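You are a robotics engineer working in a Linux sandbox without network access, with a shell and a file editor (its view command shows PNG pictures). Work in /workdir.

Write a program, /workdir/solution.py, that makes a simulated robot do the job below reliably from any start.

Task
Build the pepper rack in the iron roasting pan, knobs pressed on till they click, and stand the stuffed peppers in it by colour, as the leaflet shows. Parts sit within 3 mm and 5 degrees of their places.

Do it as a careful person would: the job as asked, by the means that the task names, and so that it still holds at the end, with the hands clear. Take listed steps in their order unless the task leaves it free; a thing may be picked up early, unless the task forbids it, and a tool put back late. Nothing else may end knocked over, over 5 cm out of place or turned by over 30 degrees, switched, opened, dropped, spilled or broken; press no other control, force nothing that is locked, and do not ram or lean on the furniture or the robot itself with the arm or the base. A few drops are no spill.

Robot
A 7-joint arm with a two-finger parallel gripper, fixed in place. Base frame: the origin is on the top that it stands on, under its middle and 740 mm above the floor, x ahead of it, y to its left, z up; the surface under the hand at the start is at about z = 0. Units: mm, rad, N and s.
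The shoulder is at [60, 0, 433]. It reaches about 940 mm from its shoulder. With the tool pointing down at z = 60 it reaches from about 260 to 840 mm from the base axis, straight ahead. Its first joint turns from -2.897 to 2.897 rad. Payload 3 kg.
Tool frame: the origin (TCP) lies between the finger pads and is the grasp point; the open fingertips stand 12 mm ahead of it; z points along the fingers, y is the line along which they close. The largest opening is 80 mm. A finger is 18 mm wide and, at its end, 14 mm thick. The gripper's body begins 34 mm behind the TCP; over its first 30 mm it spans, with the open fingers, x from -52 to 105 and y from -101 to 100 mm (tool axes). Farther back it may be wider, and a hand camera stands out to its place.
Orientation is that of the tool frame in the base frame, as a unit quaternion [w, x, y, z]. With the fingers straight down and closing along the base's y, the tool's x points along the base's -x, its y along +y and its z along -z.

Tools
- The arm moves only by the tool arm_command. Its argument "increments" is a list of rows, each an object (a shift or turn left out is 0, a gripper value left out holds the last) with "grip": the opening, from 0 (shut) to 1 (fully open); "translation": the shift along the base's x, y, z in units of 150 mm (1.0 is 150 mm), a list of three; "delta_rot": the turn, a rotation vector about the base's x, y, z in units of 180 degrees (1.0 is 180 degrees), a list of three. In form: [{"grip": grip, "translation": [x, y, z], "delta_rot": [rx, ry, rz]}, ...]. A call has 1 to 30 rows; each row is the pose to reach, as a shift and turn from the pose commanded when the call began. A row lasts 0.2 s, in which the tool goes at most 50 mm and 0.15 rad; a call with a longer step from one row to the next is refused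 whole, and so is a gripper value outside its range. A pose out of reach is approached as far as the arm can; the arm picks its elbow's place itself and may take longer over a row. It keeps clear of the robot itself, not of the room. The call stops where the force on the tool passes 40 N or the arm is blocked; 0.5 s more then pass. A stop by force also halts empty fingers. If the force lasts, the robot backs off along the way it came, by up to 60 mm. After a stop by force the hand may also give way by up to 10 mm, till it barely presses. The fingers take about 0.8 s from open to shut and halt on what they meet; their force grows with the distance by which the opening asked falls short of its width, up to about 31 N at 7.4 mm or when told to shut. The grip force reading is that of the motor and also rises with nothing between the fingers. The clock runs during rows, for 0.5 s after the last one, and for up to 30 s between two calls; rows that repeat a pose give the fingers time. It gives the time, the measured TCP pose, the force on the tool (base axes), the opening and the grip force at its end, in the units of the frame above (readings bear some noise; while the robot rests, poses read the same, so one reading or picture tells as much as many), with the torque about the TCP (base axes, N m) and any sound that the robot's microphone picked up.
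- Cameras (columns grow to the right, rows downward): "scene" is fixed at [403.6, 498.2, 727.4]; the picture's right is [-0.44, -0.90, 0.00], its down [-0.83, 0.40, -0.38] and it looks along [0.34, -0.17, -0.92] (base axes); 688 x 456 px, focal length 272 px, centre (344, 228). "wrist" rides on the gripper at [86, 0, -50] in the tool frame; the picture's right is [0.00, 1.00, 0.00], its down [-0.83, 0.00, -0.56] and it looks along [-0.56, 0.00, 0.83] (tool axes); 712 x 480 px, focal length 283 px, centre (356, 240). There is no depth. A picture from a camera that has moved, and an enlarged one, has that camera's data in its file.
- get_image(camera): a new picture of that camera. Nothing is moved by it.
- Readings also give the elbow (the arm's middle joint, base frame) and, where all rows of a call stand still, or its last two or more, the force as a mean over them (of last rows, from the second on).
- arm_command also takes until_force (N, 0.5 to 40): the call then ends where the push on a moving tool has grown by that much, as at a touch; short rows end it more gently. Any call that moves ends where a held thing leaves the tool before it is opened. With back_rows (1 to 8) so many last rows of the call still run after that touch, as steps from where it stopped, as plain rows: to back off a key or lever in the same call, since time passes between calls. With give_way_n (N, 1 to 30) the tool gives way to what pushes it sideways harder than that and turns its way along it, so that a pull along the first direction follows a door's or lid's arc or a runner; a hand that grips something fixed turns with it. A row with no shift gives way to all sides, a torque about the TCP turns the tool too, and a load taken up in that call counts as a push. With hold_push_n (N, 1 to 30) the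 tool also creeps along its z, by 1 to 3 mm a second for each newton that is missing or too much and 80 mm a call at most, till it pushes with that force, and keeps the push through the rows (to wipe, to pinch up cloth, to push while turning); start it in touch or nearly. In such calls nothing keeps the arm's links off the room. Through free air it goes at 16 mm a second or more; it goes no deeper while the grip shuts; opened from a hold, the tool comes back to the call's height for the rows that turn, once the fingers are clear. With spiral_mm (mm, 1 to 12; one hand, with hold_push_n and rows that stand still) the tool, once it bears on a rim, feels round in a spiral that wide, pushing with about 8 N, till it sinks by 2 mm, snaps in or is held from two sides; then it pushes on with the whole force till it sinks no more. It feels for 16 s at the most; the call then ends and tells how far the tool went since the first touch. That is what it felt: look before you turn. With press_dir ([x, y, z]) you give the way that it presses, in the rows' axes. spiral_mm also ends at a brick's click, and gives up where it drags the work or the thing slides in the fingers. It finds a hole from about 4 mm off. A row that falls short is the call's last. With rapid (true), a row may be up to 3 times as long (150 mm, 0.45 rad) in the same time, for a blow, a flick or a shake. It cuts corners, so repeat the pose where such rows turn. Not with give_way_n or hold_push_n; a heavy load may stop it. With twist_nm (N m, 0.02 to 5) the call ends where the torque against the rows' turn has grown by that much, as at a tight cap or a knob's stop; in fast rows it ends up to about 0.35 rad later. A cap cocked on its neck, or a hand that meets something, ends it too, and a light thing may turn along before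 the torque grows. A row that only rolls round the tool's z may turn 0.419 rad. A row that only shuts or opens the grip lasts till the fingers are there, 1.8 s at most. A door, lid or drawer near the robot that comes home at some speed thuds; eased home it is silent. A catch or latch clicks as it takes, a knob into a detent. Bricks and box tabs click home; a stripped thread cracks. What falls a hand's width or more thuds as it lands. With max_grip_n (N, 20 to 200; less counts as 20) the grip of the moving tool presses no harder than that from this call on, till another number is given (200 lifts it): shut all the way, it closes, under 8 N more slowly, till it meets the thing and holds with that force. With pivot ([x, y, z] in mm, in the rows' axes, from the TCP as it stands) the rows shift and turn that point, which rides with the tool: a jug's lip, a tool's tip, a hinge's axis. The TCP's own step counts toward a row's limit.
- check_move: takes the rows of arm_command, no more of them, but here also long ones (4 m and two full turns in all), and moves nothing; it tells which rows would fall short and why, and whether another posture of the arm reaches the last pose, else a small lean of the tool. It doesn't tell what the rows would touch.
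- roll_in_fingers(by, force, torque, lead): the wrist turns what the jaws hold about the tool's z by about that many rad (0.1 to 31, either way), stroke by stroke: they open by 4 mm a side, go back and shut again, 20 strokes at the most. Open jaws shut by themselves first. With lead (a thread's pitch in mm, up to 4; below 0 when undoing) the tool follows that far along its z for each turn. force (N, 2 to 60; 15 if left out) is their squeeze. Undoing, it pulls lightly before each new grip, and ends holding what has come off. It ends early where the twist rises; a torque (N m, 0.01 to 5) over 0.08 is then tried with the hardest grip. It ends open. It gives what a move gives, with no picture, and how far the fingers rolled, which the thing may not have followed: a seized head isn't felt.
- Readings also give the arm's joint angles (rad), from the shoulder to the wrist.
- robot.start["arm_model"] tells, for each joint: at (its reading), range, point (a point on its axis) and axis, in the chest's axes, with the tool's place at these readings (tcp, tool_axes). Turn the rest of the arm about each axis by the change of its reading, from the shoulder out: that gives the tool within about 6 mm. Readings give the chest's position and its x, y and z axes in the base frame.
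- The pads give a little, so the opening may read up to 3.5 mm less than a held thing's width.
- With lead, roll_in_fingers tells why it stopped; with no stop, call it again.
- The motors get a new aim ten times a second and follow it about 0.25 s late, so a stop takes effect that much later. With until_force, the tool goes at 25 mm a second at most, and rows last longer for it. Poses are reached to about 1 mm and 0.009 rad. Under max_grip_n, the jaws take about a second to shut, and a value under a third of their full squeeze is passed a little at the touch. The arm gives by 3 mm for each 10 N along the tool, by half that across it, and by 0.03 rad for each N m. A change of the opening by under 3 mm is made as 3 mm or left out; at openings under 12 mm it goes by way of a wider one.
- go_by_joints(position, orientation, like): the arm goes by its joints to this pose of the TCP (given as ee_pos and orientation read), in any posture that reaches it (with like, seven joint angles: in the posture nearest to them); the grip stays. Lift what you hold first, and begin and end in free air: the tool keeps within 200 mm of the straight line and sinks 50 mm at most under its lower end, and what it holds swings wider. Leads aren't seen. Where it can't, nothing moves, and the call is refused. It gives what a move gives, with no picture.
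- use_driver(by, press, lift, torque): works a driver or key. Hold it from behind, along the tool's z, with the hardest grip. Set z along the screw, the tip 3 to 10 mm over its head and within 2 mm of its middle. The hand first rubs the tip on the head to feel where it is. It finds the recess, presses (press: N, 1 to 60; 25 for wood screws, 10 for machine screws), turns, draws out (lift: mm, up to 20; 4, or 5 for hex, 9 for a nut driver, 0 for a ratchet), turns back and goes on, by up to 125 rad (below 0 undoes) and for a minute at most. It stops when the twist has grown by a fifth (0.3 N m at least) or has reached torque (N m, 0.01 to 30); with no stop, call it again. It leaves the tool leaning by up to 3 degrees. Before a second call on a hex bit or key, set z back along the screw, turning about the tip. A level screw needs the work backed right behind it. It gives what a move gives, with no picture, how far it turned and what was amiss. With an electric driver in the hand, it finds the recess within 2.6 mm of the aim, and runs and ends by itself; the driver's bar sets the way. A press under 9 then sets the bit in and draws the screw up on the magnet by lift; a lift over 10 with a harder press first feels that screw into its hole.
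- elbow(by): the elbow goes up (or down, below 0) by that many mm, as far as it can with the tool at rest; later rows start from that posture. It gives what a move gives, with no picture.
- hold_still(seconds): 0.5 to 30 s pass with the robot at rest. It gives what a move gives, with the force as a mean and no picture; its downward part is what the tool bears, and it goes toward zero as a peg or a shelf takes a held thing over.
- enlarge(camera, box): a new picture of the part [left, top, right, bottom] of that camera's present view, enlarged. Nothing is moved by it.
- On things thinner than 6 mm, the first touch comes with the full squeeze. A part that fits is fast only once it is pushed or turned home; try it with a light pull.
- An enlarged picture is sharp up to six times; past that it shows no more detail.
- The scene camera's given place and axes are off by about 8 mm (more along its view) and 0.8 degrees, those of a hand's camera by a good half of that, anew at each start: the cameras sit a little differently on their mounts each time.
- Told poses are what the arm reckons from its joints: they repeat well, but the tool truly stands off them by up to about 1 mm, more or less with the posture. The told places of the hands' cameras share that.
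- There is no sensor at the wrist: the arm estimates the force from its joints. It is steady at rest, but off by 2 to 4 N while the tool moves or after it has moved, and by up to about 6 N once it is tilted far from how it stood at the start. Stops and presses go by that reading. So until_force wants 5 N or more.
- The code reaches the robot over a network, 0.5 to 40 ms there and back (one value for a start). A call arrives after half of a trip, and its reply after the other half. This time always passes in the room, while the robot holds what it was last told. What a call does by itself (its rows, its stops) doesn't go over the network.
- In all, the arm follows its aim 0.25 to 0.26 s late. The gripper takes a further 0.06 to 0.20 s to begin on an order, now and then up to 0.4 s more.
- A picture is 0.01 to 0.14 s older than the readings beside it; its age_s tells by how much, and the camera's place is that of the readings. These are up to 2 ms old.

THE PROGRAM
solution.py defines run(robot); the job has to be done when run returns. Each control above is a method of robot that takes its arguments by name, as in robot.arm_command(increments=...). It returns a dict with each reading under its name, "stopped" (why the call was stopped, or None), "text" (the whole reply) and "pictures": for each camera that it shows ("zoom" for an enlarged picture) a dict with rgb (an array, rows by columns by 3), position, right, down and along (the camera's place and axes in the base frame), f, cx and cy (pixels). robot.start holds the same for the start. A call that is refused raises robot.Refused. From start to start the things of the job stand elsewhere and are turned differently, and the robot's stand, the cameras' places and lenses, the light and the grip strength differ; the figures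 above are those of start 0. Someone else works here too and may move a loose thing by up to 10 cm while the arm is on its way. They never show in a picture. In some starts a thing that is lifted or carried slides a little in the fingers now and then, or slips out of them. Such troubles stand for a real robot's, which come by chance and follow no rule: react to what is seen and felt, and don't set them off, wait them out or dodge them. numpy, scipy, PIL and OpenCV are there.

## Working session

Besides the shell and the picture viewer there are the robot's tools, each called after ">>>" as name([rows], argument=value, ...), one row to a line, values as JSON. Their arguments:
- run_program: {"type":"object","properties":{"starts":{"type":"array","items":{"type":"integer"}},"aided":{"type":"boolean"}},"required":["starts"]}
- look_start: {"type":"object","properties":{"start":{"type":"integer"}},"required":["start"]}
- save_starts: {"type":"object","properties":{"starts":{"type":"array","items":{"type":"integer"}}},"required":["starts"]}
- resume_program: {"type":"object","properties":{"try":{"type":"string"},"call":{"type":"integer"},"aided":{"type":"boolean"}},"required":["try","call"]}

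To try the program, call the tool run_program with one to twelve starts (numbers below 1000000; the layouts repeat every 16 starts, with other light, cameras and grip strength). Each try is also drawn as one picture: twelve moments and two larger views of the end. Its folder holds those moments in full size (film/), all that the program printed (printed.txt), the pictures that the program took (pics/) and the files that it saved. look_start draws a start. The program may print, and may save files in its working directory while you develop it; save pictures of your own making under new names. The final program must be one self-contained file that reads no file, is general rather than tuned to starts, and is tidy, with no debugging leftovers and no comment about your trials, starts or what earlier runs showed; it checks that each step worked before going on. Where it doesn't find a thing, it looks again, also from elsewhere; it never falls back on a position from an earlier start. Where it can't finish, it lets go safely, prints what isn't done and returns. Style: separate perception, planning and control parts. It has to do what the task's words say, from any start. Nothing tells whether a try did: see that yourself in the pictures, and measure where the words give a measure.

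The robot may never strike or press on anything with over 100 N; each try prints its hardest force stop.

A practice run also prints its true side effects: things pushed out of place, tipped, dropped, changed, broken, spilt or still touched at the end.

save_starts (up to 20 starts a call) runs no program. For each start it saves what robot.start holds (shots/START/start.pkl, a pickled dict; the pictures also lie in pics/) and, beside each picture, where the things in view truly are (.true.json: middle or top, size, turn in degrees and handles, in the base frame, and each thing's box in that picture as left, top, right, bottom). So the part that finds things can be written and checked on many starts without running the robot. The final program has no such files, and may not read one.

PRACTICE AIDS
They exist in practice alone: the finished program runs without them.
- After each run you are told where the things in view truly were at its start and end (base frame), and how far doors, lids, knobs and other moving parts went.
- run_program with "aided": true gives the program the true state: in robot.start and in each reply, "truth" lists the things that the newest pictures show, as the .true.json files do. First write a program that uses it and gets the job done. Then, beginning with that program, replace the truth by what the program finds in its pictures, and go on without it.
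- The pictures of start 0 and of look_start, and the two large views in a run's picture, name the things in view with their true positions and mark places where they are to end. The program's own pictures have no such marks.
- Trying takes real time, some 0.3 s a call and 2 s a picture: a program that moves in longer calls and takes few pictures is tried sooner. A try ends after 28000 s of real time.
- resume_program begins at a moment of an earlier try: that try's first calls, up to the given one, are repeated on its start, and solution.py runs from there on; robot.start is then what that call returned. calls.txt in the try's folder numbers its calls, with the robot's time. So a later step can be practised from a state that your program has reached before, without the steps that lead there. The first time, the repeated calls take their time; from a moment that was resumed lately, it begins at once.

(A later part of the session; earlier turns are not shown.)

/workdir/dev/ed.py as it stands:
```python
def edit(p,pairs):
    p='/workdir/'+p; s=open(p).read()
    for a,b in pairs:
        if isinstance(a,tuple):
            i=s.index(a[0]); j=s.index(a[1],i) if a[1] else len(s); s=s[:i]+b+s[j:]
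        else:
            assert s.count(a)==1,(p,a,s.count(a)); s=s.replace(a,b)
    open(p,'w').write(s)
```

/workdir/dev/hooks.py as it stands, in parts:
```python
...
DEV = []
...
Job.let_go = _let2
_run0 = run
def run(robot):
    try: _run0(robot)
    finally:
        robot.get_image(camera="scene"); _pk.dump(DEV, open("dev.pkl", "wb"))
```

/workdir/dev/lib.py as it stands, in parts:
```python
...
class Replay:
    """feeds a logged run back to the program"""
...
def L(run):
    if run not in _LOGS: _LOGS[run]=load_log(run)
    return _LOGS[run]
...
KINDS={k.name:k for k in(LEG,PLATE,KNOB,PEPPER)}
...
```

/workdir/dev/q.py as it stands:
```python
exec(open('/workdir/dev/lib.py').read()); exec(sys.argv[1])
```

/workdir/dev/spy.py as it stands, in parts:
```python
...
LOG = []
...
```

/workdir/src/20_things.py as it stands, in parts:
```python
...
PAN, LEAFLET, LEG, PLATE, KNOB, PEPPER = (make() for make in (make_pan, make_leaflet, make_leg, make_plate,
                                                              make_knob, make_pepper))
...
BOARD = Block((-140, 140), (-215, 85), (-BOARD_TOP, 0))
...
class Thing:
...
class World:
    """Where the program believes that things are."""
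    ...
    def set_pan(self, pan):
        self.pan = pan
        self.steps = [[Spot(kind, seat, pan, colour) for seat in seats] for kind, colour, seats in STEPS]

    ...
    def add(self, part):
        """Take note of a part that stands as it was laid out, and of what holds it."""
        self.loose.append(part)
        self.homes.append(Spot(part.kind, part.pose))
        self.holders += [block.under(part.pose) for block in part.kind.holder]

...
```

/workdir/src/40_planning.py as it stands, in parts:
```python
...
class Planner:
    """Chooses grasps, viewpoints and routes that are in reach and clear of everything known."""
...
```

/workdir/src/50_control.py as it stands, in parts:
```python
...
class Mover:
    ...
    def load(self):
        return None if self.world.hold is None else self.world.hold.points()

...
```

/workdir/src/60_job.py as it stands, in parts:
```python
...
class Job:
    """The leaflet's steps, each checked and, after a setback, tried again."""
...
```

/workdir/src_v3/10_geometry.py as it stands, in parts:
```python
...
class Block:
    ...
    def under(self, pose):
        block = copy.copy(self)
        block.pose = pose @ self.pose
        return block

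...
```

>>> run_program(starts=[0,1,3,7,10,11], aided=true)

```text
start 0: the program ran to its end; ended at 1370 s after 887 calls; force stops 0; side effects: none; picture: runs/020_start0/film.png
truly, at the start (base frame, mm): iron roasting pan middle [543.0, 153.0, 10.0], turned -136.0 degrees; rack leg middle [361.0, 28.0, 38.0], turned -135.0 degrees; rack leg middle [312.0, -22.0, 38.0], turned -135.0 degrees; holed plate middle [393.0, -153.0, 29.0], turned -135.0 degrees; stuffed pepper middle [763.0, 438.0, 40.0], turned -135.0 degrees; stuffed pepper middle [763.0, 358.0, 40.0], turned -135.0 degrees; stuffed pepper middle [684.0, 279.0, 40.0], turned -135.0 degrees; stuffed pepper middle [763.0, 279.0, 40.0], turned -135.0 degrees; stuffed pepper middle [723.0, 398.0, 40.0], turned -135.0 degrees; stuffed pepper middle [644.0, 319.0, 40.0], turned -135.0 degrees; stuffed pepper middle [842.0, 358.0, 40.0], turned -135.0 degrees; stuffed pepper middle [723.0, 319.0, 40.0], turned -135.0 degrees; stuffed pepper middle [684.0, 358.0, 40.0], turned -135.0 degrees; stuffed pepper middle [803.0, 398.0, 40.0], turned -135.0 degrees; stuffed pepper middle [723.0, 240.0, 40.0], turned -135.0 degrees; wooden knob middle [275.0, -76.0, 24.0], turned -110.0 degrees
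truly, at the end (base frame, mm): iron roasting pan middle [543.0, 153.0, 10.0], turned -136.0 degrees; rack leg middle [624.0, 232.0, 35.0], turned -136.0 degrees; holed plate middle [542.0, 153.0, 52.0], turned -136.0 degrees; stuffed pepper middle [763.0, 438.0, 40.0], turned -135.0 degrees; stuffed pepper middle [763.0, 358.0, 40.0], turned -135.0 degrees; stuffed pepper middle [684.0, 279.0, 40.0], turned -135.0 degrees; stuffed pepper middle [763.0, 279.0, 40.0], turned -135.0 degrees; stuffed pepper middle [723.0, 398.0, 40.0], turned -135.0 degrees; stuffed pepper middle [644.0, 319.0, 40.0], turned -135.0 degrees; stuffed pepper middle [842.0, 358.0, 40.0], turned -135.0 degrees; stuffed pepper middle [723.0, 319.0, 40.0], turned -135.0 degrees; stuffed pepper middle [684.0, 358.0, 40.0], turned -135.0 degrees; stuffed pepper middle [803.0, 398.0, 40.0], turned -135.0 degrees; stuffed pepper middle [723.0, 240.0, 40.0], turned -135.0 degrees; wooden knob middle [460.0, 74.0, 64.0], turned -82.0 degrees; wooden knob middle [575.0, 167.0, 18.0], turned 113.0 degrees
cpu 429 calls 888 here is no other knob.|[777] Setback: there is no other knob.|[827] Setback: there is no other knob.|[877] Setback: no way was found to move a knob.|[881] Setback: no way was found to move a knob.|[885] Setback: no way was found to move a knob.|[885] Giving up: too many attempts brought no progress.

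start 1: the program ran to its end; ended at 297 s after 271 calls; force stops 0; side effects: none; picture: runs/020_start1/film.png
truly, at the start (base frame, mm): iron roasting pan middle [278.0, -95.0, 10.0], turned -137.0 degrees; rack leg middle [114.0, -220.0, 38.0], turned -135.0 degrees; rack leg middle [64.0, -269.0, 38.0], turned -135.0 degrees; holed plate middle [146.0, -400.0, 29.0], turned -135.0 degrees; stuffed pepper middle [516.0, 190.0, 40.0], turned -135.0 degrees; stuffed pepper middle [516.0, 111.0, 40.0], turned -135.0 degrees; stuffed pepper middle [436.0, 32.0, 40.0], turned -135.0 degrees; stuffed pepper middle [515.0, 32.0, 40.0], turned -135.0 degrees; stuffed pepper middle [476.0, 151.0, 40.0], turned -135.0 degrees; stuffed pepper middle [397.0, 71.0, 40.0], turned -135.0 degrees; stuffed pepper middle [595.0, 111.0, 40.0], turned -135.0 degrees; stuffed pepper middle [476.0, 71.0, 40.0], turned -135.0 degrees; stuffed pepper middle [436.0, 111.0, 40.0], turned -135.0 degrees; stuffed pepper middle [555.0, 150.0, 40.0], turned -135.0 degrees; stuffed pepper middle [476.0, -8.0, 40.0], turned -135.0 degrees; wooden knob middle [28.0, -337.0, 24.0], turned 25.0 degrees
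truly, at the end (base frame, mm): iron roasting pan middle [278.0, -95.0, 10.0], turned -137.0 degrees; rack leg middle [138.0, -194.0, 14.0], turned 45.0 degrees; rack leg middle [195.0, -172.0, 35.0], turned -137.0 degrees; holed plate middle [146.0, -400.0, 29.0], turned -135.0 degrees; stuffed pepper middle [516.0, 111.0, 40.0], turned -135.0 degrees; stuffed pepper middle [436.0, 32.0, 40.0], turned -135.0 degrees; stuffed pepper middle [515.0, 32.0, 40.0], turned -135.0 degrees; stuffed pepper middle [476.0, 151.0, 40.0], turned -135.0 degrees; stuffed pepper middle [397.0, 71.0, 40.0], turned -135.0 degrees; stuffed pepper middle [595.0, 111.0, 40.0], turned -135.0 degrees; stuffed pepper middle [476.0, 71.0, 40.0], turned -135.0 degrees; stuffed pepper middle [436.0, 111.0, 40.0], turned -135.0 degrees; stuffed pepper middle [476.0, -8.0, 40.0], turned -135.0 degrees; wooden knob middle [27.0, -337.0, 24.0], turned 25.0 degrees; wooden knob middle [-84.0, -364.0, 24.0], turned 154.0 degrees; rack leaflet middle [541.0, -243.0, 133.0], turned -126.0 degrees
cpu 55 calls 272 ve a leg.|[245] Setback: no way was found to move a leg.|[251] Setback: no way was found to move a leg.|[257] Setback: no way was found to move a leg.|[263] Setback: no way was found to move a leg.|[269] Setback: no way was found to move a leg.|[269] Giving up: too many attempts brought no progress.

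start 3: the program ran to its end; ended at 185 s after 172 calls; force stops 0; side effects: none; picture: runs/020_start3/film.png
truly, at the start (base frame, mm): iron roasting pan middle [373.0, -78.0, 10.0], turned 135.0 degrees; rack leg middle [136.0, -172.0, 38.0], turned -135.0 degrees; rack leg middle [86.0, -222.0, 38.0], turned -135.0 degrees; holed plate middle [167.0, -353.0, 29.0], turned -135.0 degrees; stuffed pepper middle [551.0, 225.0, 40.0], turned -135.0 degrees; stuffed pepper middle [551.0, 146.0, 40.0], turned -135.0 degrees; stuffed pepper middle [472.0, 67.0, 40.0], turned -135.0 degrees; stuffed pepper middle [551.0, 67.0, 40.0], turned -135.0 degrees; stuffed pepper middle [511.0, 186.0, 40.0], turned -135.0 degrees; stuffed pepper middle [432.0, 107.0, 40.0], turned -135.0 degrees; stuffed pepper middle [630.0, 146.0, 40.0], turned -135.0 degrees; stuffed pepper middle [511.0, 107.0, 40.0], turned -135.0 degrees; stuffed pepper middle [472.0, 146.0, 40.0], turned -135.0 degrees; stuffed pepper middle [590.0, 186.0, 40.0], turned -135.0 degrees; stuffed pepper middle [511.0, 27.0, 40.0], turned -135.0 degrees; wooden knob middle [37.0, -271.0, 24.0], turned 45.0 degrees
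truly, at the end (base frame, mm): iron roasting pan middle [373.0, -78.0, 10.0], turned 135.0 degrees; rack leg middle [293.0, 3.0, 35.0], turned -46.0 degrees; rack leg middle [441.0, -204.0, 24.0], turned 134.0 degrees; holed plate middle [167.0, -353.0, 29.0], turned -135.0 degrees; stuffed pepper middle [551.0, 225.0, 40.0], turned -135.0 degrees; stuffed pepper middle [551.0, 146.0, 40.0], turned -135.0 degrees; stuffed pepper middle [472.0, 67.0, 40.0], turned -135.0 degrees; stuffed pepper middle [551.0, 67.0, 40.0], turned -135.0 degrees; stuffed pepper middle [511.0, 186.0, 40.0], turned -135.0 degrees; stuffed pepper middle [432.0, 107.0, 40.0], turned -135.0 degrees; stuffed pepper middle [630.0, 146.0, 40.0], turned -135.0 degrees; stuffed pepper middle [511.0, 107.0, 40.0], turned -135.0 degrees; stuffed pepper middle [472.0, 146.0, 40.0], turned -135.0 degrees; stuffed pepper middle [590.0, 186.0, 40.0], turned -135.0 degrees; stuffed pepper middle [511.0, 27.0, 40.0], turned -135.0 degrees; wooden knob middle [37.0, -271.0, 24.0], turned 45.0 degrees
cpu 40 calls 173 ve a leg.|[154] Setback: no way was found to move a leg.|[158] Setback: no way was found to move a leg.|[162] Setback: no way was found to move a leg.|[166] Setback: no way was found to move a leg.|[170] Setback: no way was found to move a leg.|[170] Giving up: too many attempts brought no progress.

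start 7: the program ran to its end; ended at 713 s after 580 calls; force stops 0; side effects: none; picture: runs/020_start7/film.png
truly, at the start (base frame, mm): iron roasting pan middle [325.0, -58.0, 10.0], turned -136.0 degrees; rack leg middle [149.0, -185.0, 38.0], turned -135.0 degrees; rack leg middle [100.0, -234.0, 38.0], turned -135.0 degrees; holed plate middle [181.0, -365.0, 29.0], turned -135.0 degrees; stuffed pepper middle [551.0, 225.0, 40.0], turned -135.0 degrees; stuffed pepper middle [551.0, 146.0, 40.0], turned -135.0 degrees; stuffed pepper middle [472.0, 67.0, 40.0], turned -135.0 degrees; stuffed pepper middle [551.0, 67.0, 40.0], turned -135.0 degrees; stuffed pepper middle [511.0, 186.0, 40.0], turned -135.0 degrees; stuffed pepper middle [432.0, 107.0, 40.0], turned -135.0 degrees; stuffed pepper middle [630.0, 146.0, 40.0], turned -135.0 degrees; stuffed pepper middle [511.0, 107.0, 40.0], turned -135.0 degrees; stuffed pepper middle [472.0, 146.0, 40.0], turned -135.0 degrees; stuffed pepper middle [590.0, 186.0, 40.0], turned -135.0 degrees; stuffed pepper middle [511.0, 27.0, 40.0], turned -135.0 degrees; wooden knob middle [50.0, -284.0, 24.0], turned 45.0 degrees
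truly, at the end (base frame, mm): iron roasting pan middle [325.0, -58.0, 10.0], turned -136.0 degrees; rack leg middle [407.0, 21.0, 35.0], turned -136.0 degrees; holed plate middle [325.0, -59.0, 52.0], turned -135.0 degrees; stuffed pepper middle [551.0, 225.0, 40.0], turned -135.0 degrees; stuffed pepper middle [551.0, 146.0, 40.0], turned -135.0 degrees; stuffed pepper middle [472.0, 67.0, 40.0], turned -135.0 degrees; stuffed pepper middle [551.0, 67.0, 40.0], turned -135.0 degrees; stuffed pepper middle [313.0, -11.0, 40.0], turned 179.0 degrees; stuffed pepper middle [374.0, -73.0, 40.0], turned 179.0 degrees; stuffed pepper middle [339.0, -107.0, 40.0], turned 180.0 degrees; stuffed pepper middle [510.0, 107.0, 40.0], turned 154.0 degrees; stuffed pepper middle [363.0, -24.0, 40.0], turned -136.0 degrees; stuffed pepper middle [325.0, -59.0, 40.0], turned -136.0 degrees; stuffed pepper middle [290.0, -93.0, 40.0], turned -151.0 degrees; wooden knob middle [244.0, -138.0, 64.0], turned 89.0 degrees; wooden knob middle [407.0, 21.0, 64.0], turned 152.0 degrees
cpu 156 calls 581 move a green pepper.|[566] Setback: no way was found to move a green pepper.|[570] Setback: no way was found to move a green pepper.|[574] Setback: no way was found to move a green pepper.|[578] Setback: no way was found to move a green pepper.|[578] Giving up: too many attempts brought no progress.

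start 10: the program ran to its end; ended at 1033 s after 814 calls; force stops 0; side effects: none; picture: runs/020_start10/film.png
truly, at the start (base frame, mm): iron roasting pan middle [492.0, -109.0, 10.0], turned -46.0 degrees; rack leg middle [611.0, -273.0, 38.0], turned -46.0 degrees; rack leg middle [659.0, -323.0, 38.0], turned -46.0 degrees; holed plate middle [791.0, -243.0, 29.0], turned -46.0 degrees; stuffed pepper middle [199.0, 127.0, 40.0], turned -45.0 degrees; stuffed pepper middle [278.0, 127.0, 40.0], turned -45.0 degrees; stuffed pepper middle [357.0, 47.0, 40.0], turned -45.0 degrees; stuffed pepper middle [357.0, 127.0, 40.0], turned -45.0 degrees; stuffed pepper middle [238.0, 87.0, 40.0], turned -45.0 degrees; stuffed pepper middle [317.0, 8.0, 40.0], turned -45.0 degrees; stuffed pepper middle [278.0, 206.0, 40.0], turned -45.0 degrees; stuffed pepper middle [317.0, 87.0, 40.0], turned -45.0 degrees; stuffed pepper middle [278.0, 47.0, 40.0], turned -45.0 degrees; stuffed pepper middle [238.0, 166.0, 40.0], turned -45.0 degrees; stuffed pepper middle [397.0, 87.0, 40.0], turned -45.0 degrees; wooden knob middle [705.0, -407.0, 24.0], turned -170.0 degrees
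truly, at the end (base frame, mm): iron roasting pan middle [492.0, -109.0, 10.0], turned -46.0 degrees; holed plate middle [492.0, -109.0, 52.0], turned -46.0 degrees; stuffed pepper middle [409.0, -85.0, 40.0], turned -31.0 degrees; stuffed pepper middle [576.0, -132.0, 40.0], turned -31.0 degrees; stuffed pepper middle [513.0, -194.0, 40.0], turned -16.0 degrees; stuffed pepper middle [472.0, -25.0, 40.0], turned -24.0 degrees; stuffed pepper middle [541.0, -97.0, 40.0], turned -16.0 degrees; stuffed pepper middle [507.0, -61.0, 40.0], turned -1.0 degrees; stuffed pepper middle [478.0, -160.0, 40.0], turned -47.0 degrees; stuffed pepper middle [443.0, -122.0, 40.0], turned -1.0 degrees; stuffed pepper middle [459.0, -74.0, 40.0], turned -61.0 degrees; stuffed pepper middle [491.0, -108.0, 40.0], turned -61.0 degrees; stuffed pepper middle [526.0, -146.0, 40.0], turned -61.0 degrees; wooden knob middle [571.0, -191.0, 64.0], turned 95.0 degrees; wooden knob middle [412.0, -27.0, 64.0], turned 67.0 degrees; rack leaflet middle [720.0, 119.0, 133.0], turned -44.0 degrees
cpu 126 calls 815 ed on purpose.|[190] Setback: the leg is not where it was.|[309] Setback: the knob is not where it was.|[353] Setback: dropped on purpose.|[533] Setback: dropped on purpose.|[743] Setback: dropped on purpose.|[766] Setback: there is no red pepper.|[813] The rack is built and the peppers stand in it.

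start 11: the program ran to its end; ended at 430 s after 355 calls; force stops 0; side effects: none; picture: runs/020_start11/film.png
truly, at the start (base frame, mm): iron roasting pan middle [304.0, 201.0, 10.0], turned -166.0 degrees; rack leg middle [236.0, -25.0, 38.0], turned -90.0 degrees; rack leg middle [236.0, -95.0, 38.0], turned -90.0 degrees; holed plate middle [386.0, -130.0, 29.0], turned -90.0 degrees; stuffed pepper middle [230.0, 549.0, 40.0], turned -90.0 degrees; stuffed pepper middle [286.0, 493.0, 40.0], turned -90.0 degrees; stuffed pepper middle [286.0, 381.0, 40.0], turned -90.0 degrees; stuffed pepper middle [342.0, 437.0, 40.0], turned -90.0 degrees; stuffed pepper middle [230.0, 493.0, 40.0], turned -90.0 degrees; stuffed pepper middle [230.0, 381.0, 40.0], turned -90.0 degrees; stuffed pepper middle [342.0, 549.0, 40.0], turned -90.0 degrees; stuffed pepper middle [286.0, 437.0, 40.0], turned -90.0 degrees; stuffed pepper middle [230.0, 437.0, 40.0], turned -90.0 degrees; stuffed pepper middle [286.0, 549.0, 40.0], turned -90.0 degrees; stuffed pepper middle [342.0, 381.0, 40.0], turned -90.0 degrees; wooden knob middle [236.0, -165.0, 24.0], turned 90.0 degrees
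truly, at the end (base frame, mm): iron roasting pan middle [304.0, 201.0, 10.0], turned -166.0 degrees; rack leg middle [193.0, 173.0, 35.0], turned -166.0 degrees; rack leg middle [415.0, 228.0, 35.0], turned 13.0 degrees; holed plate middle [386.0, -130.0, 29.0], turned -90.0 degrees; stuffed pepper middle [230.0, 549.0, 40.0], turned -90.0 degrees; stuffed pepper middle [286.0, 493.0, 40.0], turned -90.0 degrees; stuffed pepper middle [286.0, 381.0, 40.0], turned -90.0 degrees; stuffed pepper middle [342.0, 437.0, 40.0], turned -90.0 degrees; stuffed pepper middle [230.0, 493.0, 40.0], turned -90.0 degrees; stuffed pepper middle [230.0, 381.0, 40.0], turned -90.0 degrees; stuffed pepper middle [342.0, 549.0, 40.0], turned -90.0 degrees; stuffed pepper middle [286.0, 437.0, 40.0], turned -90.0 degrees; stuffed pepper middle [230.0, 437.0, 40.0], turned -90.0 degrees; stuffed pepper middle [286.0, 549.0, 40.0], turned -90.0 degrees; stuffed pepper middle [342.0, 381.0, 40.0], turned -90.0 degrees; wooden knob middle [236.0, -165.0, 24.0], turned 90.0 degrees
cpu 63 calls 356 ve a leg.|[337] Setback: no way was found to move a leg.|[341] Setback: no way was found to move a leg.|[345] Setback: no way was found to move a leg.|[349] Setback: no way was found to move a leg.|[353] Setback: no way was found to move a leg.|[353] Giving up: too many attempts brought no progress.
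```

```bash
cd /workdir && for s in 1 3 11; do echo "== $s"; awk '/DROP/{f=1} f' runs/020_start$s/out.txt | grep -v "see pan" | awk '{k=$0; sub(/^\[[0-9]+\] /,"",k); if(k!=p) print; p=k}' | cut -c1-190 | head -32; done
```

```text
== 1
[63] DROP leg 11 of 16 [345.0, -97.0, 134.0]
[65] Setback: dropped on purpose.
[80] find leg 1 of 2 ['[333, -85, 8]'] | [(0.98, 0.91, 333, -85), (0.71, 0.73, 322, -74), (0.59, 0.58, 353, -106), (0.26, 0.67, 227, -174), (0.45, 0.44, 361, -35)]
[89]  refit leg sup 0.85 clear 0.91 doubt 0.26 ev 209 [333, -85, 40] az133 tilt8 3
[89]  see yellow pepper sup 1.00 clear 0.84 doubt 0.22 [-0.4, -0.5] 0.0
[89]  see red pepper sup 1.00 clear 0.81 doubt 0.14 [-0.6, -0.5] 0.0
[93] TAKE leg 1.5 [-30.0, -22.0, -0.0] [7.0, -30.0] [0.0, 0.0, 35.0]  122.5
[104]  hand leg sup 0.55 doubt 0.21 [0.0, -0.2, 0.9] [-0.0, 0.0, 0.3]
[109]  seated [0.6, -0.9, -1.5] [] False
[121]  refit leg sup 0.89 clear 0.89 doubt 0.19 ev 223 [277, -94, 35] az0 tilt0 3
[126] TAKE leg 5.4 [-14.0, -30.0, -0.0] [-89.0, -30.0] [0.0, 0.0, 56.0]  155.8
[127]  see leg sup 0.97 clear 0.85 doubt 0.06 [-0.1, 1.0] -0.1
[134] Setback: the hand could not rise: stopped in row 3: the held thing left the tool; the commanded pose is now the measured one.
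[150] find leg 0 of 2 [] | [(0.31, 0.63, 130, -318), (0.29, 0.58, 94, -352), (0.35, 0.6, 147, -299), (0.29, 0.56, 110, -338), (0.28, 0.4, 117, -206)]
[150] fallen leg 140 5 0.56/0.54[220, -308, 32] az40 tilt115 0.81/0.59[138, -194, 11] az44 tilt111 0.48/0.27[200, -217, 13] az29 tilt118
[160]  refit leg sup 0.70 clear 0.69 doubt 0.10 ev 181 [139, -194, 15] az43 tilt114 3
[160]  see knob sup 1.00 clear 0.78 doubt 0.16 [-0.5, -0.0] 0.0
[164] TAKE leg 2.5 [6.0, -42.0, 0.0] [5.0, -42.0] [0.0, 0.0, 35.0]  207.1
[165]  see leg sup 0.91 clear 0.88 doubt 0.06 [0.0, 0.3] -0.2
[175]  hand leg sup 0.71 doubt 0.25 [0.0, -0.1, 0.1] [-0.0, 0.0, 0.7]
[180]  seated [0.9, 0.2, 0.5] [] True
[192]  refit leg sup 0.87 clear 0.89 doubt 0.14 ev 213 [195, -172, 38] az0 tilt0 3
[192] Setback: no way was found to move a leg.
[269] Giving up: too many attempts brought no progress.
[270] Not done: 1 x leg.
[270] Not done: 1 x plate.
[270] Not done: 2 x knob.
[270] Not done: 3 x yellow pepper.
[270] Not done: 4 x green pepper.
[270] Not done: 4 x red pepper.
== 3
[55] DROP leg 11 of 13 [422.0, -186.0, 131.0]
[57] Setback: dropped on purpose.
[72] find leg 0 of 2 [] | [(0.28, 0.41, 423, -243), (0.3, 0.31, 405, -261), (0.31, 0.44, 513, -152), (0.29, 0.42, 453, -213), (0.28, 0.21, 491, -188)]
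[72] fallen leg 140 5 0.98/0.82[441, -203, 24] az-45 tilt89 0.98/0.82[441, -203, 24] az-45 tilt89 0.98/0.82[441, -203, 24] az-45 tilt89
[82]  refit leg sup 0.91 clear 0.80 doubt 0.12 ev 202 [441, -203, 24] az-45 tilt91 3
[86] TAKE leg 3.1 [21.0, -42.0, 0.0] [44.0, -42.0] [0.0, 0.0, 43.0]  116.9
[87]  see leg sup 0.86 clear 0.85 doubt 0.06 [0.3, 0.4] 0.4
[98]  hand leg sup 0.64 doubt 0.31 [0.0, -0.0, -0.5] [0.0, -0.0, 0.0]
[103]  seated [0.5, 0.0, -0.4] [] True
[118]  refit leg sup 0.87 clear 0.90 doubt 0.12 ev 218 [293, 4, 35] az0 tilt0 3
[118] Setback: no way was found to move a leg.
[170] Giving up: too many attempts brought no progress.
[171] Not done: 1 x leg.
[171] Not done: 1 x plate.
[171] Not done: 2 x knob.
[171] Not done: 3 x yellow pepper.
[171] Not done: 4 x green pepper.
[171] Not done: 4 x red pepper.
== 11
[88] DROP leg 3 of 15 [277.0, 6.0, 120.0]
[90] Setback: dropped on purpose.
[104] find leg 0 of 2 [] | [(0.34, 0.64, 319, -92), (0.39, 0.58, 319, -56), (0.37, 0.58, 319, -114), (0.32, 0.47, 183, -61), (0.41, 0.47, 183, -82)]
[104] fallen leg 140 6 0.91/0.89[275, 67, 3] az93 tilt89 0.91/0.89[275, 67, 3] az93 tilt89 0.91/0.89[275, 67, 3] az93 tilt89
[113]  refit leg sup 0.91 clear 0.81 doubt 0.18 ev 242 [275, 67, 3] az93 tilt88 3
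[117] TAKE leg 13.9 [-11.0, -30.0, 2.0] [-20.0, -30.0] [13.0, 20.0, 20.0] phi-70 slantFalse to [241, -17, 26] az60 tilt90 155.0
[128]  hand leg sup 0.92 doubt 0.14 [-0.4, -0.2, 0.6] [-0.0, -0.3, 0.0]
[132]  seated [-0.2, 0.4, -1.9] [] False
[145]  refit leg sup 0.94 clear 0.92 doubt 0.11 ev 257 [241, -17, 23] az59 tilt89 3
[149] TAKE leg 5.0 [57.0, -47.0, 0.0] [65.0, 42.0] [-3.3, 0.0, 56.7] phi42 slantFalse to [303, 201, 35] az0 tilt0 190.5
[159]  hand leg sup 0.90 doubt 0.33 [0.9, -0.1, 0.6] [-0.0, 3.2, -0.1]
[163]  hand leg sup 0.95 doubt 0.30 [0.7, -0.1, 0.6] [0.0, 3.0, -0.2]
[168]  seated [0.9, -0.6, 0.7] [] False
[180]  refit leg sup 0.82 clear 0.88 doubt 0.14 ev 196 [308, 200, 35] az0 tilt0 3
[184] TAKE leg 5.7 [65.0, -30.0, 0.0] [-38.0, -30.0] [0.0, 0.0, 56.0]  229.6
[185]  see leg sup 0.74 clear 0.79 doubt 0.06 [0.1, 0.1] -0.3
[195]  hand leg sup 0.67 doubt 0.09 [0.0, -0.1, 0.4] [-0.0, 0.0, 0.5]
[201] Setback: the leg did not go home.
[204]  hand leg sup 0.71 doubt 0.08 [0.0, 0.2, 0.6] [0.0, 0.0, 0.5]
[209]  seated [-3.7, -0.8, 0.7] [] True
[223]  refit leg sup 0.93 clear 0.90 doubt 0.13 ev 243 [193, 174, 35] az0 tilt0 3
[227] TAKE leg 6.2 [-39.0, -30.0, 0.0] [-38.0, -30.0] [0.0, 0.0, 56.0]  287.8
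[228]  see leg sup 0.99 clear 0.81 doubt 0.16 [0.1, 0.0] 0.1
[236]  hand leg sup 0.77 doubt 0.08 [-0.0, 0.0, 0.1] [0.0, -0.0, -0.1]
[242] Setback: the leg did not go home.
[245]  hand leg sup 0.78 doubt 0.08 [-0.0, -0.0, 0.4] [0.0, 0.0, -0.0]
[251]  seated [-3.5, -1.5, -0.5] [] True
[264]  refit leg sup 0.92 clear 0.90 doubt 0.12 ev 239 [193, 174, 35] az0 tilt0 3
[268] TAKE leg 6.2 [-39.0, -30.0, 0.0] [-38.0, -30.0] [0.0, 0.0, 56.0]  337.1
[269]  see leg sup 1.00 clear 0.81 doubt 0.08 [-0.1, 0.1] 0.1
[279]  hand leg sup 0.76 doubt 0.07 [-0.0, 0.5, 0.8] [-0.0, -0.0, 0.0]
[285] Setback: the leg did not go home.
```

```bash
cd /workdir && cat > dev/s1.py <<'EOF'
exec(open('/workdir/dev/lib.py').read())
for d in sorted(glob.glob('runs/0*_*')):
    r=os.path.basename(d)
    if r[:3]<sys.argv[1] or not os.path.exists(d+'/log.pkl'): continue
    log=pickle.load(open(d+'/log.pkl','rb')); grips=0; out=[]; held=False
    for i,(n,k,x) in enumerate(log):
        if 'ee_pos' not in x: continue
        h=x['finger_force']>8 and x['gripper_width']>3
        if h and not held: grips+=1; z0=np.array(x['ee_pos']); t0=x['time_s']; w0=x['gripper_width']
        held=h
        if 'left the tool' in (x.get('stopped') or ''): out.append(f"call {i} grip#{grips} w{w0} moved {(np.array(x['ee_pos'])-z0).round()} dt {x['time_s']-t0:.1f} t {x['time_s']}")
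    print(r,grips,'; '.join(out)) if out else print(r,grips,end=' | ')
EOF
python dev/s1.py 009 | cut -c1-600; for s in 0 7 10; do echo "== $s"; awk '/DROP/{f=1} f' runs/020_start$s/out.txt | grep -v "see pan\| hand \|seated\| see " | awk '{k=$0; sub(/^\[[0-9]+\] /,"",k); if(k!=p) print; p=k}' | cut -c1-170 | head -48; done
```

```text
009_start0 0 | 009_start10 0 | 009_start13 0 | 009_start6 1 | 009_start8 0 | 009_start9 1 | 010_start15 0 | 011_start15 0 | 012_start15 0 | 013_start15 0 | 014_start0 11 | 014_start1 0 | 014_start10 16 | 014_start15 16 | 014_start3 11 | 014_start5 5 | 015_start1 1 | 015_start11 3 call 105 grip#3 w7.7 moved [-1. -0. 70.] dt 2.4 t 126.4
015_start12 4 | 015_start14 16 | 015_start2 0 | 015_start22 11 | 015_start24 4 | 015_start7 16 | 016_start1 4 | 016_start11 0 | 016_start12 0 | 016_start2 0 | 016_start22 16 | 016_start24 16 | 017_start1 2 call 64 grip#1 w7.3 moved [-0.  1. 70.] dt 2.3 t 88.2
017_start11 2 call 58 grip#1 w7.7 moved [56. 26. 69.] dt 3.3 t 78.7
017_start12 1 call 364 grip#1 w7.3 moved [268.  75. 126.] dt 269.0 t 353.7
017_start13 16 | 017_start4 16 | 017_start6 16 | 017_start8 6 call 165 grip#5 w26.4 moved [204. -10.  84.] dt 6.5 t 184.4
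017_start9 16 | 018_start1 16 | 018_start11 17 | 018_start12 16 | 018_start2 3 call 428 grip#3 w68.6 moved [-170.  491.  114.] dt 524.1 t 704.7
018_start8 19 | 019_start13 16 | 019_start18 19 | 019_start2 19 | 019_start4 16 | 019_start6 16 | 019_start9 16 | 020_start0 8 | 020_start1 4 call 134 grip#3 w7.3 moved [ 0.  0. 69.] dt 2.4 t 164.2
020_start10 23 | 020_start11 7 | 020_start3 2 | 020_start7 15 | 
== 0
[86] DROP leg 2 of 6 [377.0, 8.0, 120.0]
[88] Setback: dropped on purpose.
[102] find leg 0 of 2 [] | [(0.36, 0.7, 339, -113), (0.38, 0.7, 370, -83), (0.37, 0.32, 320, -15), (0.38, 0.61, 352, -100), (0.46, 0.46, 367, 15)]
[102] fallen leg 140 5 0.85/0.91[354, -5, 18] az-133 tilt104 0.85/0.91[354, -5, 18] az-133 tilt104 0.66/0.70[385, -10, 10] az46 tilt91
[111]  refit leg sup 0.90 clear 0.91 doubt 0.13 ev 238 [354, -5, 18] az-133 tilt105 3
[115] TAKE leg 10.6 [-41.0, -15.0, 15.0] [121.0, -15.0] [11.5, -20.0, 20.0] phi-50 slantFalse to [467, 80, 24] az44 tilt90 155.4
[145]  refit leg sup 0.85 clear 0.89 doubt 0.14 ev 216 [468, 81, 24] az44 tilt90 3
[149] TAKE leg 2.1 [31.0, -48.0, -0.0] [29.0, 42.0] [-3.3, 0.0, 56.7] phi42 slantFalse to [507, 118, 35] az0 tilt0 199.5
[189]  refit leg sup 0.84 clear 0.88 doubt 0.18 ev 201 [506, 117, 36] az0 tilt0 3
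[193] TAKE leg 0.8 [-61.0, -0.0, 0.0] [-56.0, -0.0] [0.0, 0.0, 35.0]  261.3
[194] Setback: the leg is not where it was.
[207] find leg 1 of 2 ['[506, 117, 8]'] | [(0.78, 0.93, 506, 117), (0.48, 0.7, 488, 135), (0.52, 0.71, 523, 99), (0.34, 0.5, 475, 149), (0.38, 0.51, 536, 86)]
[216]  refit leg sup 0.88 clear 0.88 doubt 0.14 ev 217 [506, 117, 35] az0 tilt0 3
[220] TAKE leg 1.5 [-61.0, -0.0, 0.0] [-56.0, -0.0] [0.0, 0.0, 43.0]  287.3
[221] Setback: the leg is not where it was.
[235] find leg 1 of 2 ['[506, 117, 8]'] | [(0.73, 0.94, 506, 117), (0.46, 0.68, 521, 101), (0.44, 0.69, 488, 135), (0.33, 0.51, 537, 85), (0.31, 0.51, 474, 151)]
[244]  refit leg sup 0.88 clear 0.87 doubt 0.18 ev 220 [506, 117, 35] az0 tilt0 3
[248] TAKE leg 1.9 [-61.0, -15.0, 0.0] [-56.0, -15.0] [0.0, 0.0, 35.0]  313.8
[275]  refit leg sup 0.86 clear 0.89 doubt 0.21 ev 210 [461, 73, 35] az0 tilt0 3
[279] TAKE plate 1.6 [-20.0, -0.0, 0.0] [-64.0, -0.0] [0.0, 0.0, 3.0]  344.7
[305]  refit plate sup 1.00 clear 0.92 doubt 0.15 ev 598 [541, 153, 52] az0 tilt0 3
[309] TAKE knob 3.5 [62.0, -24.0, 0.0] [7.0, -24.0] [0.0, 0.0, 25.0]  377.3
[318] DROP knob 10 of 14 [579.0, 109.0, 136.0]
[320] Setback: dropped on purpose.
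[334] find knob 0 of 2 [] | [(0.44, 0.16, 654, 170), (0.51, 0.0, 620, 138)]
[334] fallen knob 140 1 0.66/0.40[577, 186, 51] az59 tilt157 0.77/0.00[579, 189, 43] az-127 tilt26 0.85/0.00[628, 174, 43] az-157 tilt27
[343]  refit knob sup 0.58 clear 0.30 doubt 0.24 ev 42 [579, 187, 46] az174 tilt17 3
[360] find knob 0 of 2 [] | []
[360] fallen knob 520 1 0.58/0.00[276, -73, 35] az0 tilt0 0.54/0.45[662, -11, 46] az35 tilt101 0.60/0.31[743, -168, 41] az136 tilt68
[373]  refit knob sup 0.42 clear 0.06 doubt 0.35 ev -10 [665, -13, 46] az-88 tilt83 3
[373] A knob was not found.
[378] TAKE knob 1.5 [4.0, -36.0, 0.0] [3.0, -36.0] [0.0, 0.0, 25.0]  483.4
[396] Setback: there is no other knob.
[409] find knob 0 of 2 [] | [(0.46, 0.27, 645, 157)]
[409] fallen knob 140 3 1.00/0.00[460, 73, 65] az0 tilt0 0.61/0.43[624, 168, 60] az40 tilt160 0.63/0.42[577, 183, 60] az103 tilt160
[418]  refit knob sup 0.60 clear 0.21 doubt 0.29 ev 47 [590, 139, 50] az51 tilt166 3
[427]  refit knob sup 0.57 clear 0.30 doubt 0.27 ev 48 [578, 189, 47] az-113 tilt17 3
[436]  refit knob sup 0.55 clear 0.20 doubt 0.58 ev 37 [623, 174, 56] az-131 tilt20 3
[453] find knob 0 of 2 [] | []
[453] fallen knob 520 2 0.57/-0.02[640, 276, 52] az-94 tilt52 0.71/0.28[439, 87, 23] az129 tilt87 0.67/0.30[499, 23, 24] az-48 tilt85
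[463]  refit knob sup 0.65 clear -0.01 doubt 0.90 ev 23 [422, 105, 21] az125 tilt102 3
[473]  refit knob sup 0.68 clear 0.09 doubt 0.42 ev 49 [503, 25, 21] az-139 tilt98 3
[473] A knob was not found.
[473] Setback: there is no other knob.
[486] find knob 0 of 2 [] | []
[486] fallen knob 140 2 0.98/0.00[460, 73, 64] az0 tilt0 0.66/0.37[578, 187, 47] az50 tilt158 0.65/0.34[542, 151, 48] az0 tilt0
[495]  refit knob sup 0.63 clear 0.33 doubt 0.27 ev 52 [577, 187, 61] az0 tilt0 3
[495] Setback: there is no other knob.
== 7
[92] DROP leg 0 of 16 [100.0, -234.0, 134.0]
[94] Setback: dropped on purpose.
[110] find leg 1 of 2 ['[99, -233, 8]'] | [(1.0, 0.95, 99, -233), (0.61, 0.71, 85, -219), (0.37, 0.65, 161, -286), (0.67, 0.77, 111, -245), (0.38, 0.69, 178, -269)]
[119]  refit leg sup 0.74 clear 0.91 doubt 0.20 ev 163 [99, -233, 38] az0 tilt0 3
[123] TAKE leg 5.2 [-10.0, -30.0, -0.0] [-94.0, -30.0] [0.0, 0.0, 56.0]  204.7
[150]  refit leg sup 0.78 clear 0.91 doubt 0.18 ev 183 [407, 21, 34] az0 tilt0 3
[155] TAKE leg 2.7 [19.0, -42.0, 0.0] [-9.0, -42.0] [0.0, 0.0, 43.0]  241.9
[183]  refit leg sup 0.83 clear 0.88 doubt 0.13 ev 203 [243, -137, 36] az0 tilt0 3
[187] TAKE plate 5.1 [23.0, -0.0, 0.0] [-38.0, -0.0] [-25.0, 0.0, 4.0]  276.9
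[215]  refit plate sup 1.00 clear 0.92 doubt 0.19 ev 604 [325, -58, 52] az0 tilt0 3
[220] TAKE knob 2.5 [17.0, -24.0, 0.0] [6.0, -24.0] [0.0, 0.0, 25.0]  311.6
[246] TAKE knob 0.5 [0.0, -12.0, 0.0] [-4.0, -12.0] [0.0, 0.0, 25.0]  338.6
[254] DROP knob 0 of 16 [-19.0, -298.0, 103.0]
[256] Setback: dropped on purpose.
[279] find knob 1 of 2 ['[-22, -297, 8]'] | [(1.0, 0.82, -22, -297)]
[288]  refit knob sup 0.99 clear 0.76 doubt 0.22 ev 146 [-22, -298, 24] az0 tilt0 3
[292] TAKE knob 0.5 [0.0, -12.0, 0.0] [-4.0, -12.0] [0.0, 0.0, 25.0]  387.7
[320] TAKE yellow pepper 2.5 [-4.0, -32.0, 0.0] [7.0, -32.0] [0.0, 0.0, 66.0]  417.6
[342] TAKE yellow pepper 2.4 [-19.0, -24.0, 0.0] [12.0, -24.0] [0.0, 0.0, 62.0]  442.5
[364] TAKE yellow pepper 1.9 [-20.0, -12.0, 0.0] [4.0, -12.0] [0.0, 0.0, 62.0]  466.2
[388] TAKE green pepper 3.9 [-13.0, -24.0, 0.0] [-34.0, -24.0] [0.0, 0.0, 62.0]  493.5
[397] DROP green pepper 5 of 12 [442.0, 4.0, 152.0]
[399] Setback: dropped on purpose.
[413] find pepper 0 of 2 [] | [(0.38, 0.33, 535, 83), (0.36, 0.32, 457, 83), (0.32, 0.32, 518, 20)]
[413] fallen green pepper 140 6 0.87/0.83[505, -11, 45] az26 tilt82 0.87/0.83[505, -11, 44] az27 tilt82 0.87/0.83[505, -11, 45] az26 tilt82
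[422]  refit green pepper sup 0.80 clear 0.84 doubt 0.20 ev 206 [502, -11, 49] az25 tilt82 3
[426] TAKE green pepper 3.4 [26.0, -22.0, 0.0] [45.0, 32.0] [-4.3, 0.0, 58.5] phi60 slantTrue to [510, 106, 40] az0 tilt0 546.8
[453]  refit green pepper sup 0.78 clear 0.26 doubt 0.21 ev 149 [507, 110, 58] az-33 tilt170 3
[457] TAKE green pepper 3.4 [-22.0, -24.0, 0.0] [-43.0, -24.0] [0.0, 0.0, 66.0]  587.9
[481] TAKE green pepper 1.9 [1.0, -12.0, 0.0] [-9.0, -12.0] [0.0, 0.0, 62.0]  617.0
[506] TAKE green pepper 2.7 [-16.0, -0.0, 0.0] [-32.0, -0.0] [0.0, 0.0, 62.0]  646.0
[526] Setback: no way was found to move a green pepper.
[578] Giving up: too many attempts brought no progress.
[579] Not done: 1 x green pepper.
[579] Not done: 4 x red pepper.
== 10
[85] DROP leg 0 of 5 [659.0, -322.0, 113.0]
[87] Setback: dropped on purpose.
[101] find leg 0 of 2 [] | [(0.44, 0.46, 782, -332), (0.39, 0.49, 762, -312), (0.33, 0.45, 693, -244), (0.34, 0.38, 728, -281), (0.34, 0.45, 712, -264)]
[101] fallen leg 140 6 0.90/0.91[709, -350, 10] az-45 tilt90 0.90/0.91[709, -350, 10] az-45 tilt90 0.90/0.91[709, -350, 10] az-45 tilt90
[113]  refit leg sup 0.92 clear 0.92 doubt 0.11 ev 245 [709, -350, 11] az-45 tilt91 3
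[120] TAKE leg 13.8 [164.0, 1.0, 0.0] [-18.0, -0.0] [9.5, 0.0, 51.5] phi-90 slantFalse to [653, -316, 26] az134 tilt90 179.4
[149]  refit leg sup 0.88 clear 0.92 doubt 0.11 ev 231 [655, -315, 23] az134 tilt89 3
[153] TAKE leg 2.7 [-19.0, 15.0, -0.0] [-2.0, -74.0] [4.8, 0.0, 54.4] phi-74 slantFalse to [491, -109, 35] az0 tilt0 220.8
[185]  refit leg sup 0.86 clear 0.88 doubt 0.14 ev 236 [492, -110, 35] az0 tilt0 3
[189] TAKE leg 1.2 [89.0, -0.0, 0.0] [64.0, -0.0] [0.0, 0.0, 35.0]  259.6
[190] Setback: the leg is not where it was.
[205] find leg 1 of 2 ['[491, -110, 8]'] | [(0.78, 0.94, 491, -110), (0.59, 0.81, 488, -124), (0.49, 0.57, 498, -85), (0.36, 0.27, 553, -181), (0.4, 0.56, 503, -68)]
[214]  refit leg sup 0.83 clear 0.87 doubt 0.17 ev 227 [492, -110, 35] az0 tilt0 3
[218] TAKE leg 1.7 [89.0, -0.0, 0.0] [65.0, -0.0] [0.0, 0.0, 43.0]  293.1
[249]  refit leg sup 0.86 clear 0.89 doubt 0.13 ev 229 [571, -191, 35] az0 tilt0 3
[253] TAKE plate 1.5 [63.0, -0.0, 0.0] [58.0, -0.0] [0.0, 0.0, 3.0]  332.0
[279]  refit plate sup 1.00 clear 0.92 doubt 0.16 ev 603 [492, -108, 52] az0 tilt0 3
[285] TAKE knob 1.5 [162.0, -12.0, 0.0] [3.0, -12.0] [0.0, 0.0, 25.0]  370.4
[308] TAKE knob 0.0 [2.0, -0.0, 0.0] [4.0, -0.0] [0.0, 0.0, 25.0]  396.6
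[309] Setback: the knob is not where it was.
[324] find knob 1 of 2 ['[747, -422, 8]'] | [(1.0, 0.87, 747, -422)]
[336]  refit knob sup 0.97 clear 0.74 doubt 0.08 ev 156 [747, -422, 25] az0 tilt0 3
[342] TAKE knob 1.5 [167.0, -12.0, 0.0] [4.0, -12.0] [0.0, 0.0, 25.0]  451.2
[351] DROP knob 3 of 21 [724.0, -382.0, 109.0]
[353] Setback: dropped on purpose.
[369] find knob 0 of 2 [] | [(0.42, 0.9, 695, -412)]
[369] fallen knob 140 4 0.98/0.88[696, -414, 20] az-173 tilt82 0.98/0.88[696, -414, 20] az-173 tilt82 0.98/0.88[696, -414, 20] az-173 tilt82
[379]  refit knob sup 0.97 clear 0.82 doubt 0.10 ev 189 [696, -414, 20] az-173 tilt83 3
[383] TAKE knob 4.4 [41.0, 23.0, 0.0] [-90.0, -40.0] [4.3, 0.0, 26.5] phi-60 slantTrue to [774, -204, 24] az0 tilt0 513.7
[418]  refit knob sup 0.99 clear 0.82 doubt 0.16 ev 147 [771, -209, 25] az0 tilt0 3
[422] TAKE knob 0.8 [-44.0, -12.0, 0.0] [4.0, -12.0] [0.0, 0.0, 25.0]  569.2
[447] TAKE yellow pepper 3.9 [-12.0, -24.0, 0.0] [-6.0, -24.0] [0.0, 0.0, 66.0]  597.2
[472] TAKE yellow pepper 3.1 [-43.0, -32.0, 0.0] [-2.0, -32.0] [0.0, 0.0, 66.0]  626.8
[499] TAKE yellow pepper 0.7 [-14.0, -0.0, 0.0] [1.0, -0.0] [0.0, 0.0, 62.0]  655.9
[523] TAKE green pepper 2.2 [2.0, -12.0, 0.0] [65.0, -12.0] [0.0, 0.0, 62.0]  685.6
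[531] DROP green pepper 0 of 12 [277.0, 205.0, 152.0]
[533] Setback: dropped on purpose.
[551] find pepper 1 of 2 ['g[278, 206, 5]'] | [(0.83, 0.96, 278, 206), (0.44, 0.52, 178, 123), (0.38, 0.35, 192, 149), (0.33, 0.44, 295, 114), (0.41, 0.45, 296, 82)]
[564] TAKE green pepper 2.2 [2.0, -12.0, 0.0] [65.0, -12.0] [0.0, 0.0, 62.0]  734.3
[589] TAKE green pepper 3.6 [-19.0, -24.0, 0.0] [62.0, -24.0] [0.0, 0.0, 62.0]  763.7
[619] TAKE green pepper 4.2 [-26.0, -32.0, 0.0] [40.0, -32.0] [0.0, 0.0, 66.0]  797.9
[644] TAKE green pepper 3.7 [-2.0, -24.0, 0.0] [52.0, -24.0] [0.0, 0.0, 62.0]  827.1
[666] TAKE red pepper 7.3 [-12.0, -32.0, 0.0] [58.0, -32.0] [0.0, 0.0, 66.0]  854.6
[688] TAKE red pepper 2.9 [6.0, -12.0, 0.0] [67.0, -12.0] [0.0, 0.0, 62.0]  880.7
[710] TAKE red pepper 3.9 [-0.0, -24.0, 0.0] [44.0, -24.0] [0.0, 0.0, 62.0]  907.6
[732] TAKE red pepper 2.4 [7.0, -12.0, 0.0] [47.0, -12.0] [0.0, 0.0, 62.0]  932.4
[741] DROP red pepper 1 of 6 [387.0, 103.0, 153.0]
[743] Setback: dropped on purpose.
```

```bash
cd /workdir && cat >> dev/lib.py <<'EOF'
def thaw(d):
    """a World from the plain data that the hooks dump"""
    w=World(); w.set_pan(Thing(PAN,d['pan'])); w.leaflet=Thing(LEAFLET,d['leaflet']); w.board=d['board']
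    for n,p in d['homes']: w.add(Thing(KINDS[n],p))
    w.holders.append(BOARD.under(w.board)); seats=[s for st in w.steps for s in st]
    w.loose=[Thing(KINDS[n],p,c) for n,p,c in d['loose']]; w.lost=[Thing(KINDS[n],p,c) for n,p,c in d['lost']]
    for i in d['built']: w.built[seats[i]]=Thing(seats[i].kind,seats[i].pose,seats[i].colour)
    return w
def worlds(run): return pickle.load(open(f'/workdir/runs/{run}/worlds.pkl','rb'))
def world_at(run,i=10**9):
    d=[d for d in worlds(run) if d['call']<=i][-1]; w=thaw(d); return w,Planner(L(run)[0][2],w),d['mount']
EOF
cat > /tmp/e3.py <<'EOF'
exec(open('dev/ed.py').read())
edit('dev/hooks.py',[("_run0 = run\n",'''WORLDS = []
_advance = Job.advance
def _advance2(self, seats):
    w = self.world; every = [s for st in w.steps for s in st]; f = lambda ts: [(t.kind.name, t.pose, t.colour) for t in ts]
    WORLDS.append(dict(call=len(LOG) - 1, pan=w.pan.pose, leaflet=w.leaflet.pose, board=w.board, homes=[(s.kind.name, s.pose) for s in w.homes],
                       loose=f(w.loose), lost=f(w.lost), built=[every.index(s) for s in w.built], mount=self.scout.eyes.camera.mount))
    return _advance(self, seats)
Job.advance = _advance2
_run0 = run
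'''),('_pk.dump(DEV, open("dev.pkl", "wb"))','_pk.dump(DEV, open("dev.pkl", "wb")); _pk.dump(WORLDS, open("worlds.pkl", "wb"))')])
EOF
python /tmp/e3.py
cat > dev/r2.py <<'EOF'
exec(open('/workdir/dev/lib.py').read())
import io,contextlib
def one(run):
    rp=Replay(run)
    class Len:
        def __len__(s): return rp.i+1
    g=globals(); g['LOG']=Len(); g['_pk']=pickle
    for f in ('hooks','cfg','drop'): exec(open(f'/workdir/dev/{f}.py').read(),g)
    try:
        with contextlib.redirect_stdout(io.StringIO()): _run0(rp)
    except EndOfLog as e: print(run,'end',e)
    pickle.dump(WORLDS,open(f'/workdir/runs/{run}/worlds.pkl','wb')); return run,len(WORLDS),rp.i
print(one(sys.argv[1]))
EOF
export OMP_NUM_THREADS=1; (python dev/r2.py 020_start1; python dev/r2.py 020_start11) & (python dev/r2.py 020_start3; python dev/r2.py 020_start7); wait
```

```text
('020_start3', 16, 171)
('020_start1', 18, 270)
('020_start11', 15, 354)
('020_start7', 29, 579)
```

```bash
cd /workdir && python dev/q.py "
def im(run,i): 
    p=list(L(run)[i][2]['pictures'].values())[0]; return label(cv2.resize(cv2.imread(p['file']),(534,360),interpolation=cv2.INTER_AREA),f'{run} {i}')
def near(run,a,b): return [i for i in range(a,b+1) if L(run)[i][2].get('pictures')]
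ims=[im('020_start1',i) for i in near('020_start1',140,150)[-3:]]+[im('020_start3',i) for i in near('020_start3',62,72)[-3:]]+[im('020_start7',i) for i in near('020_start7',440,453)[-3:]]
sheet(ims,3)
"; sed -n '/^\[426\]/,/^\[457\]/p' runs/020_start7/out.txt | cut -c1-150; grep "see pan\|find pan" runs/020_start11/out.txt | head -24 | cut -c1-100
```

```text
[426] TAKE green pepper 3.4 [26.0, -22.0, 0.0] [45.0, 32.0] [-4.3, 0.0, 58.5] phi60 slantTrue to [510, 106, 40] az0 tilt0 546.8
[435]  hand green pepper sup 0.92 doubt 0.16 [3.5, -0.3, -0.1] [0.0, 4.5, -0.0]
[438]  hand green pepper sup 0.97 doubt 0.15 [3.6, -0.3, 0.2] [0.0, 5.4, 0.0]
[440]  seated [-0.2, 0.1, -0.1] [] False
[453]  see green pepper sup 0.34 clear -0.19 doubt 0.08 [1.0, -0.3] 0.0
[453]  refit green pepper sup 0.78 clear 0.26 doubt 0.21 ev 149 [507, 110, 58] az-33 tilt170 3
[457] TAKE green pepper 3.4 [-22.0, -24.0, 0.0] [-43.0, -24.0] [0.0, 0.0, 66.0]  587.9
[16] find pan 1 of 1 ['[303, 200, 0]'] | [(0.92, 0.88, 303, 200), (0.42, 0.52, 305, 486), (0.41, 0.5
[38]  see pan sup 1.00 clear 0.91 doubt 0.13 [0.9, 0.8] 0.1
[61]  see pan sup 0.84 clear 0.78 doubt 0.14 [0.5, 0.5] -0.0
[95]  see pan sup 1.00 clear 0.88 doubt 0.16 [-0.5, -0.3] -0.0
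[160]  see pan sup 0.78 clear 0.71 doubt 0.39 [3.6, -0.8] 0.0
[164]  see pan sup 0.73 clear 0.73 doubt 0.44 [0.6, -0.4] 0.1
[196]  see pan sup 0.90 clear 0.68 doubt 0.18 [-0.2, 2.2] -0.1
[205]  see pan sup 0.90 clear 0.65 doubt 0.15 [-0.1, 0.0] 0.0
[237]  see pan sup 0.90 clear 0.64 doubt 0.21 [0.2, 0.1] -0.0
[246]  see pan sup 0.90 clear 0.62 doubt 0.16 [0.1, -0.1] -0.0
[280]  see pan sup 0.91 clear 0.64 doubt 0.16 [0.1, 0.2] 0.0
[289]  see pan sup 0.89 clear 0.64 doubt 0.20 [-0.0, -0.2] -0.0
[329]  see pan sup 0.84 clear 0.83 doubt 0.19 [7.2, 1.7] -0.0
[333]  see pan sup 0.85 clear 0.55 doubt 0.16 [5.8, 1.3] 0.0
[337]  see pan sup 0.87 clear 0.65 doubt 0.15 [-0.8, -0.1] 0.0
[341]  see pan sup 0.87 clear 0.60 doubt 0.14 [0.1, -0.2] -0.0
[345]  see pan sup 0.87 clear 0.62 doubt 0.15 [-0.0, 0.0] 0.0
[349]  see pan sup 0.87 clear 0.62 doubt 0.15 [0.0, -0.0] -0.0
[353]  see pan sup 0.88 clear 0.62 doubt 0.15 [0.0, -0.0] -0.0
```

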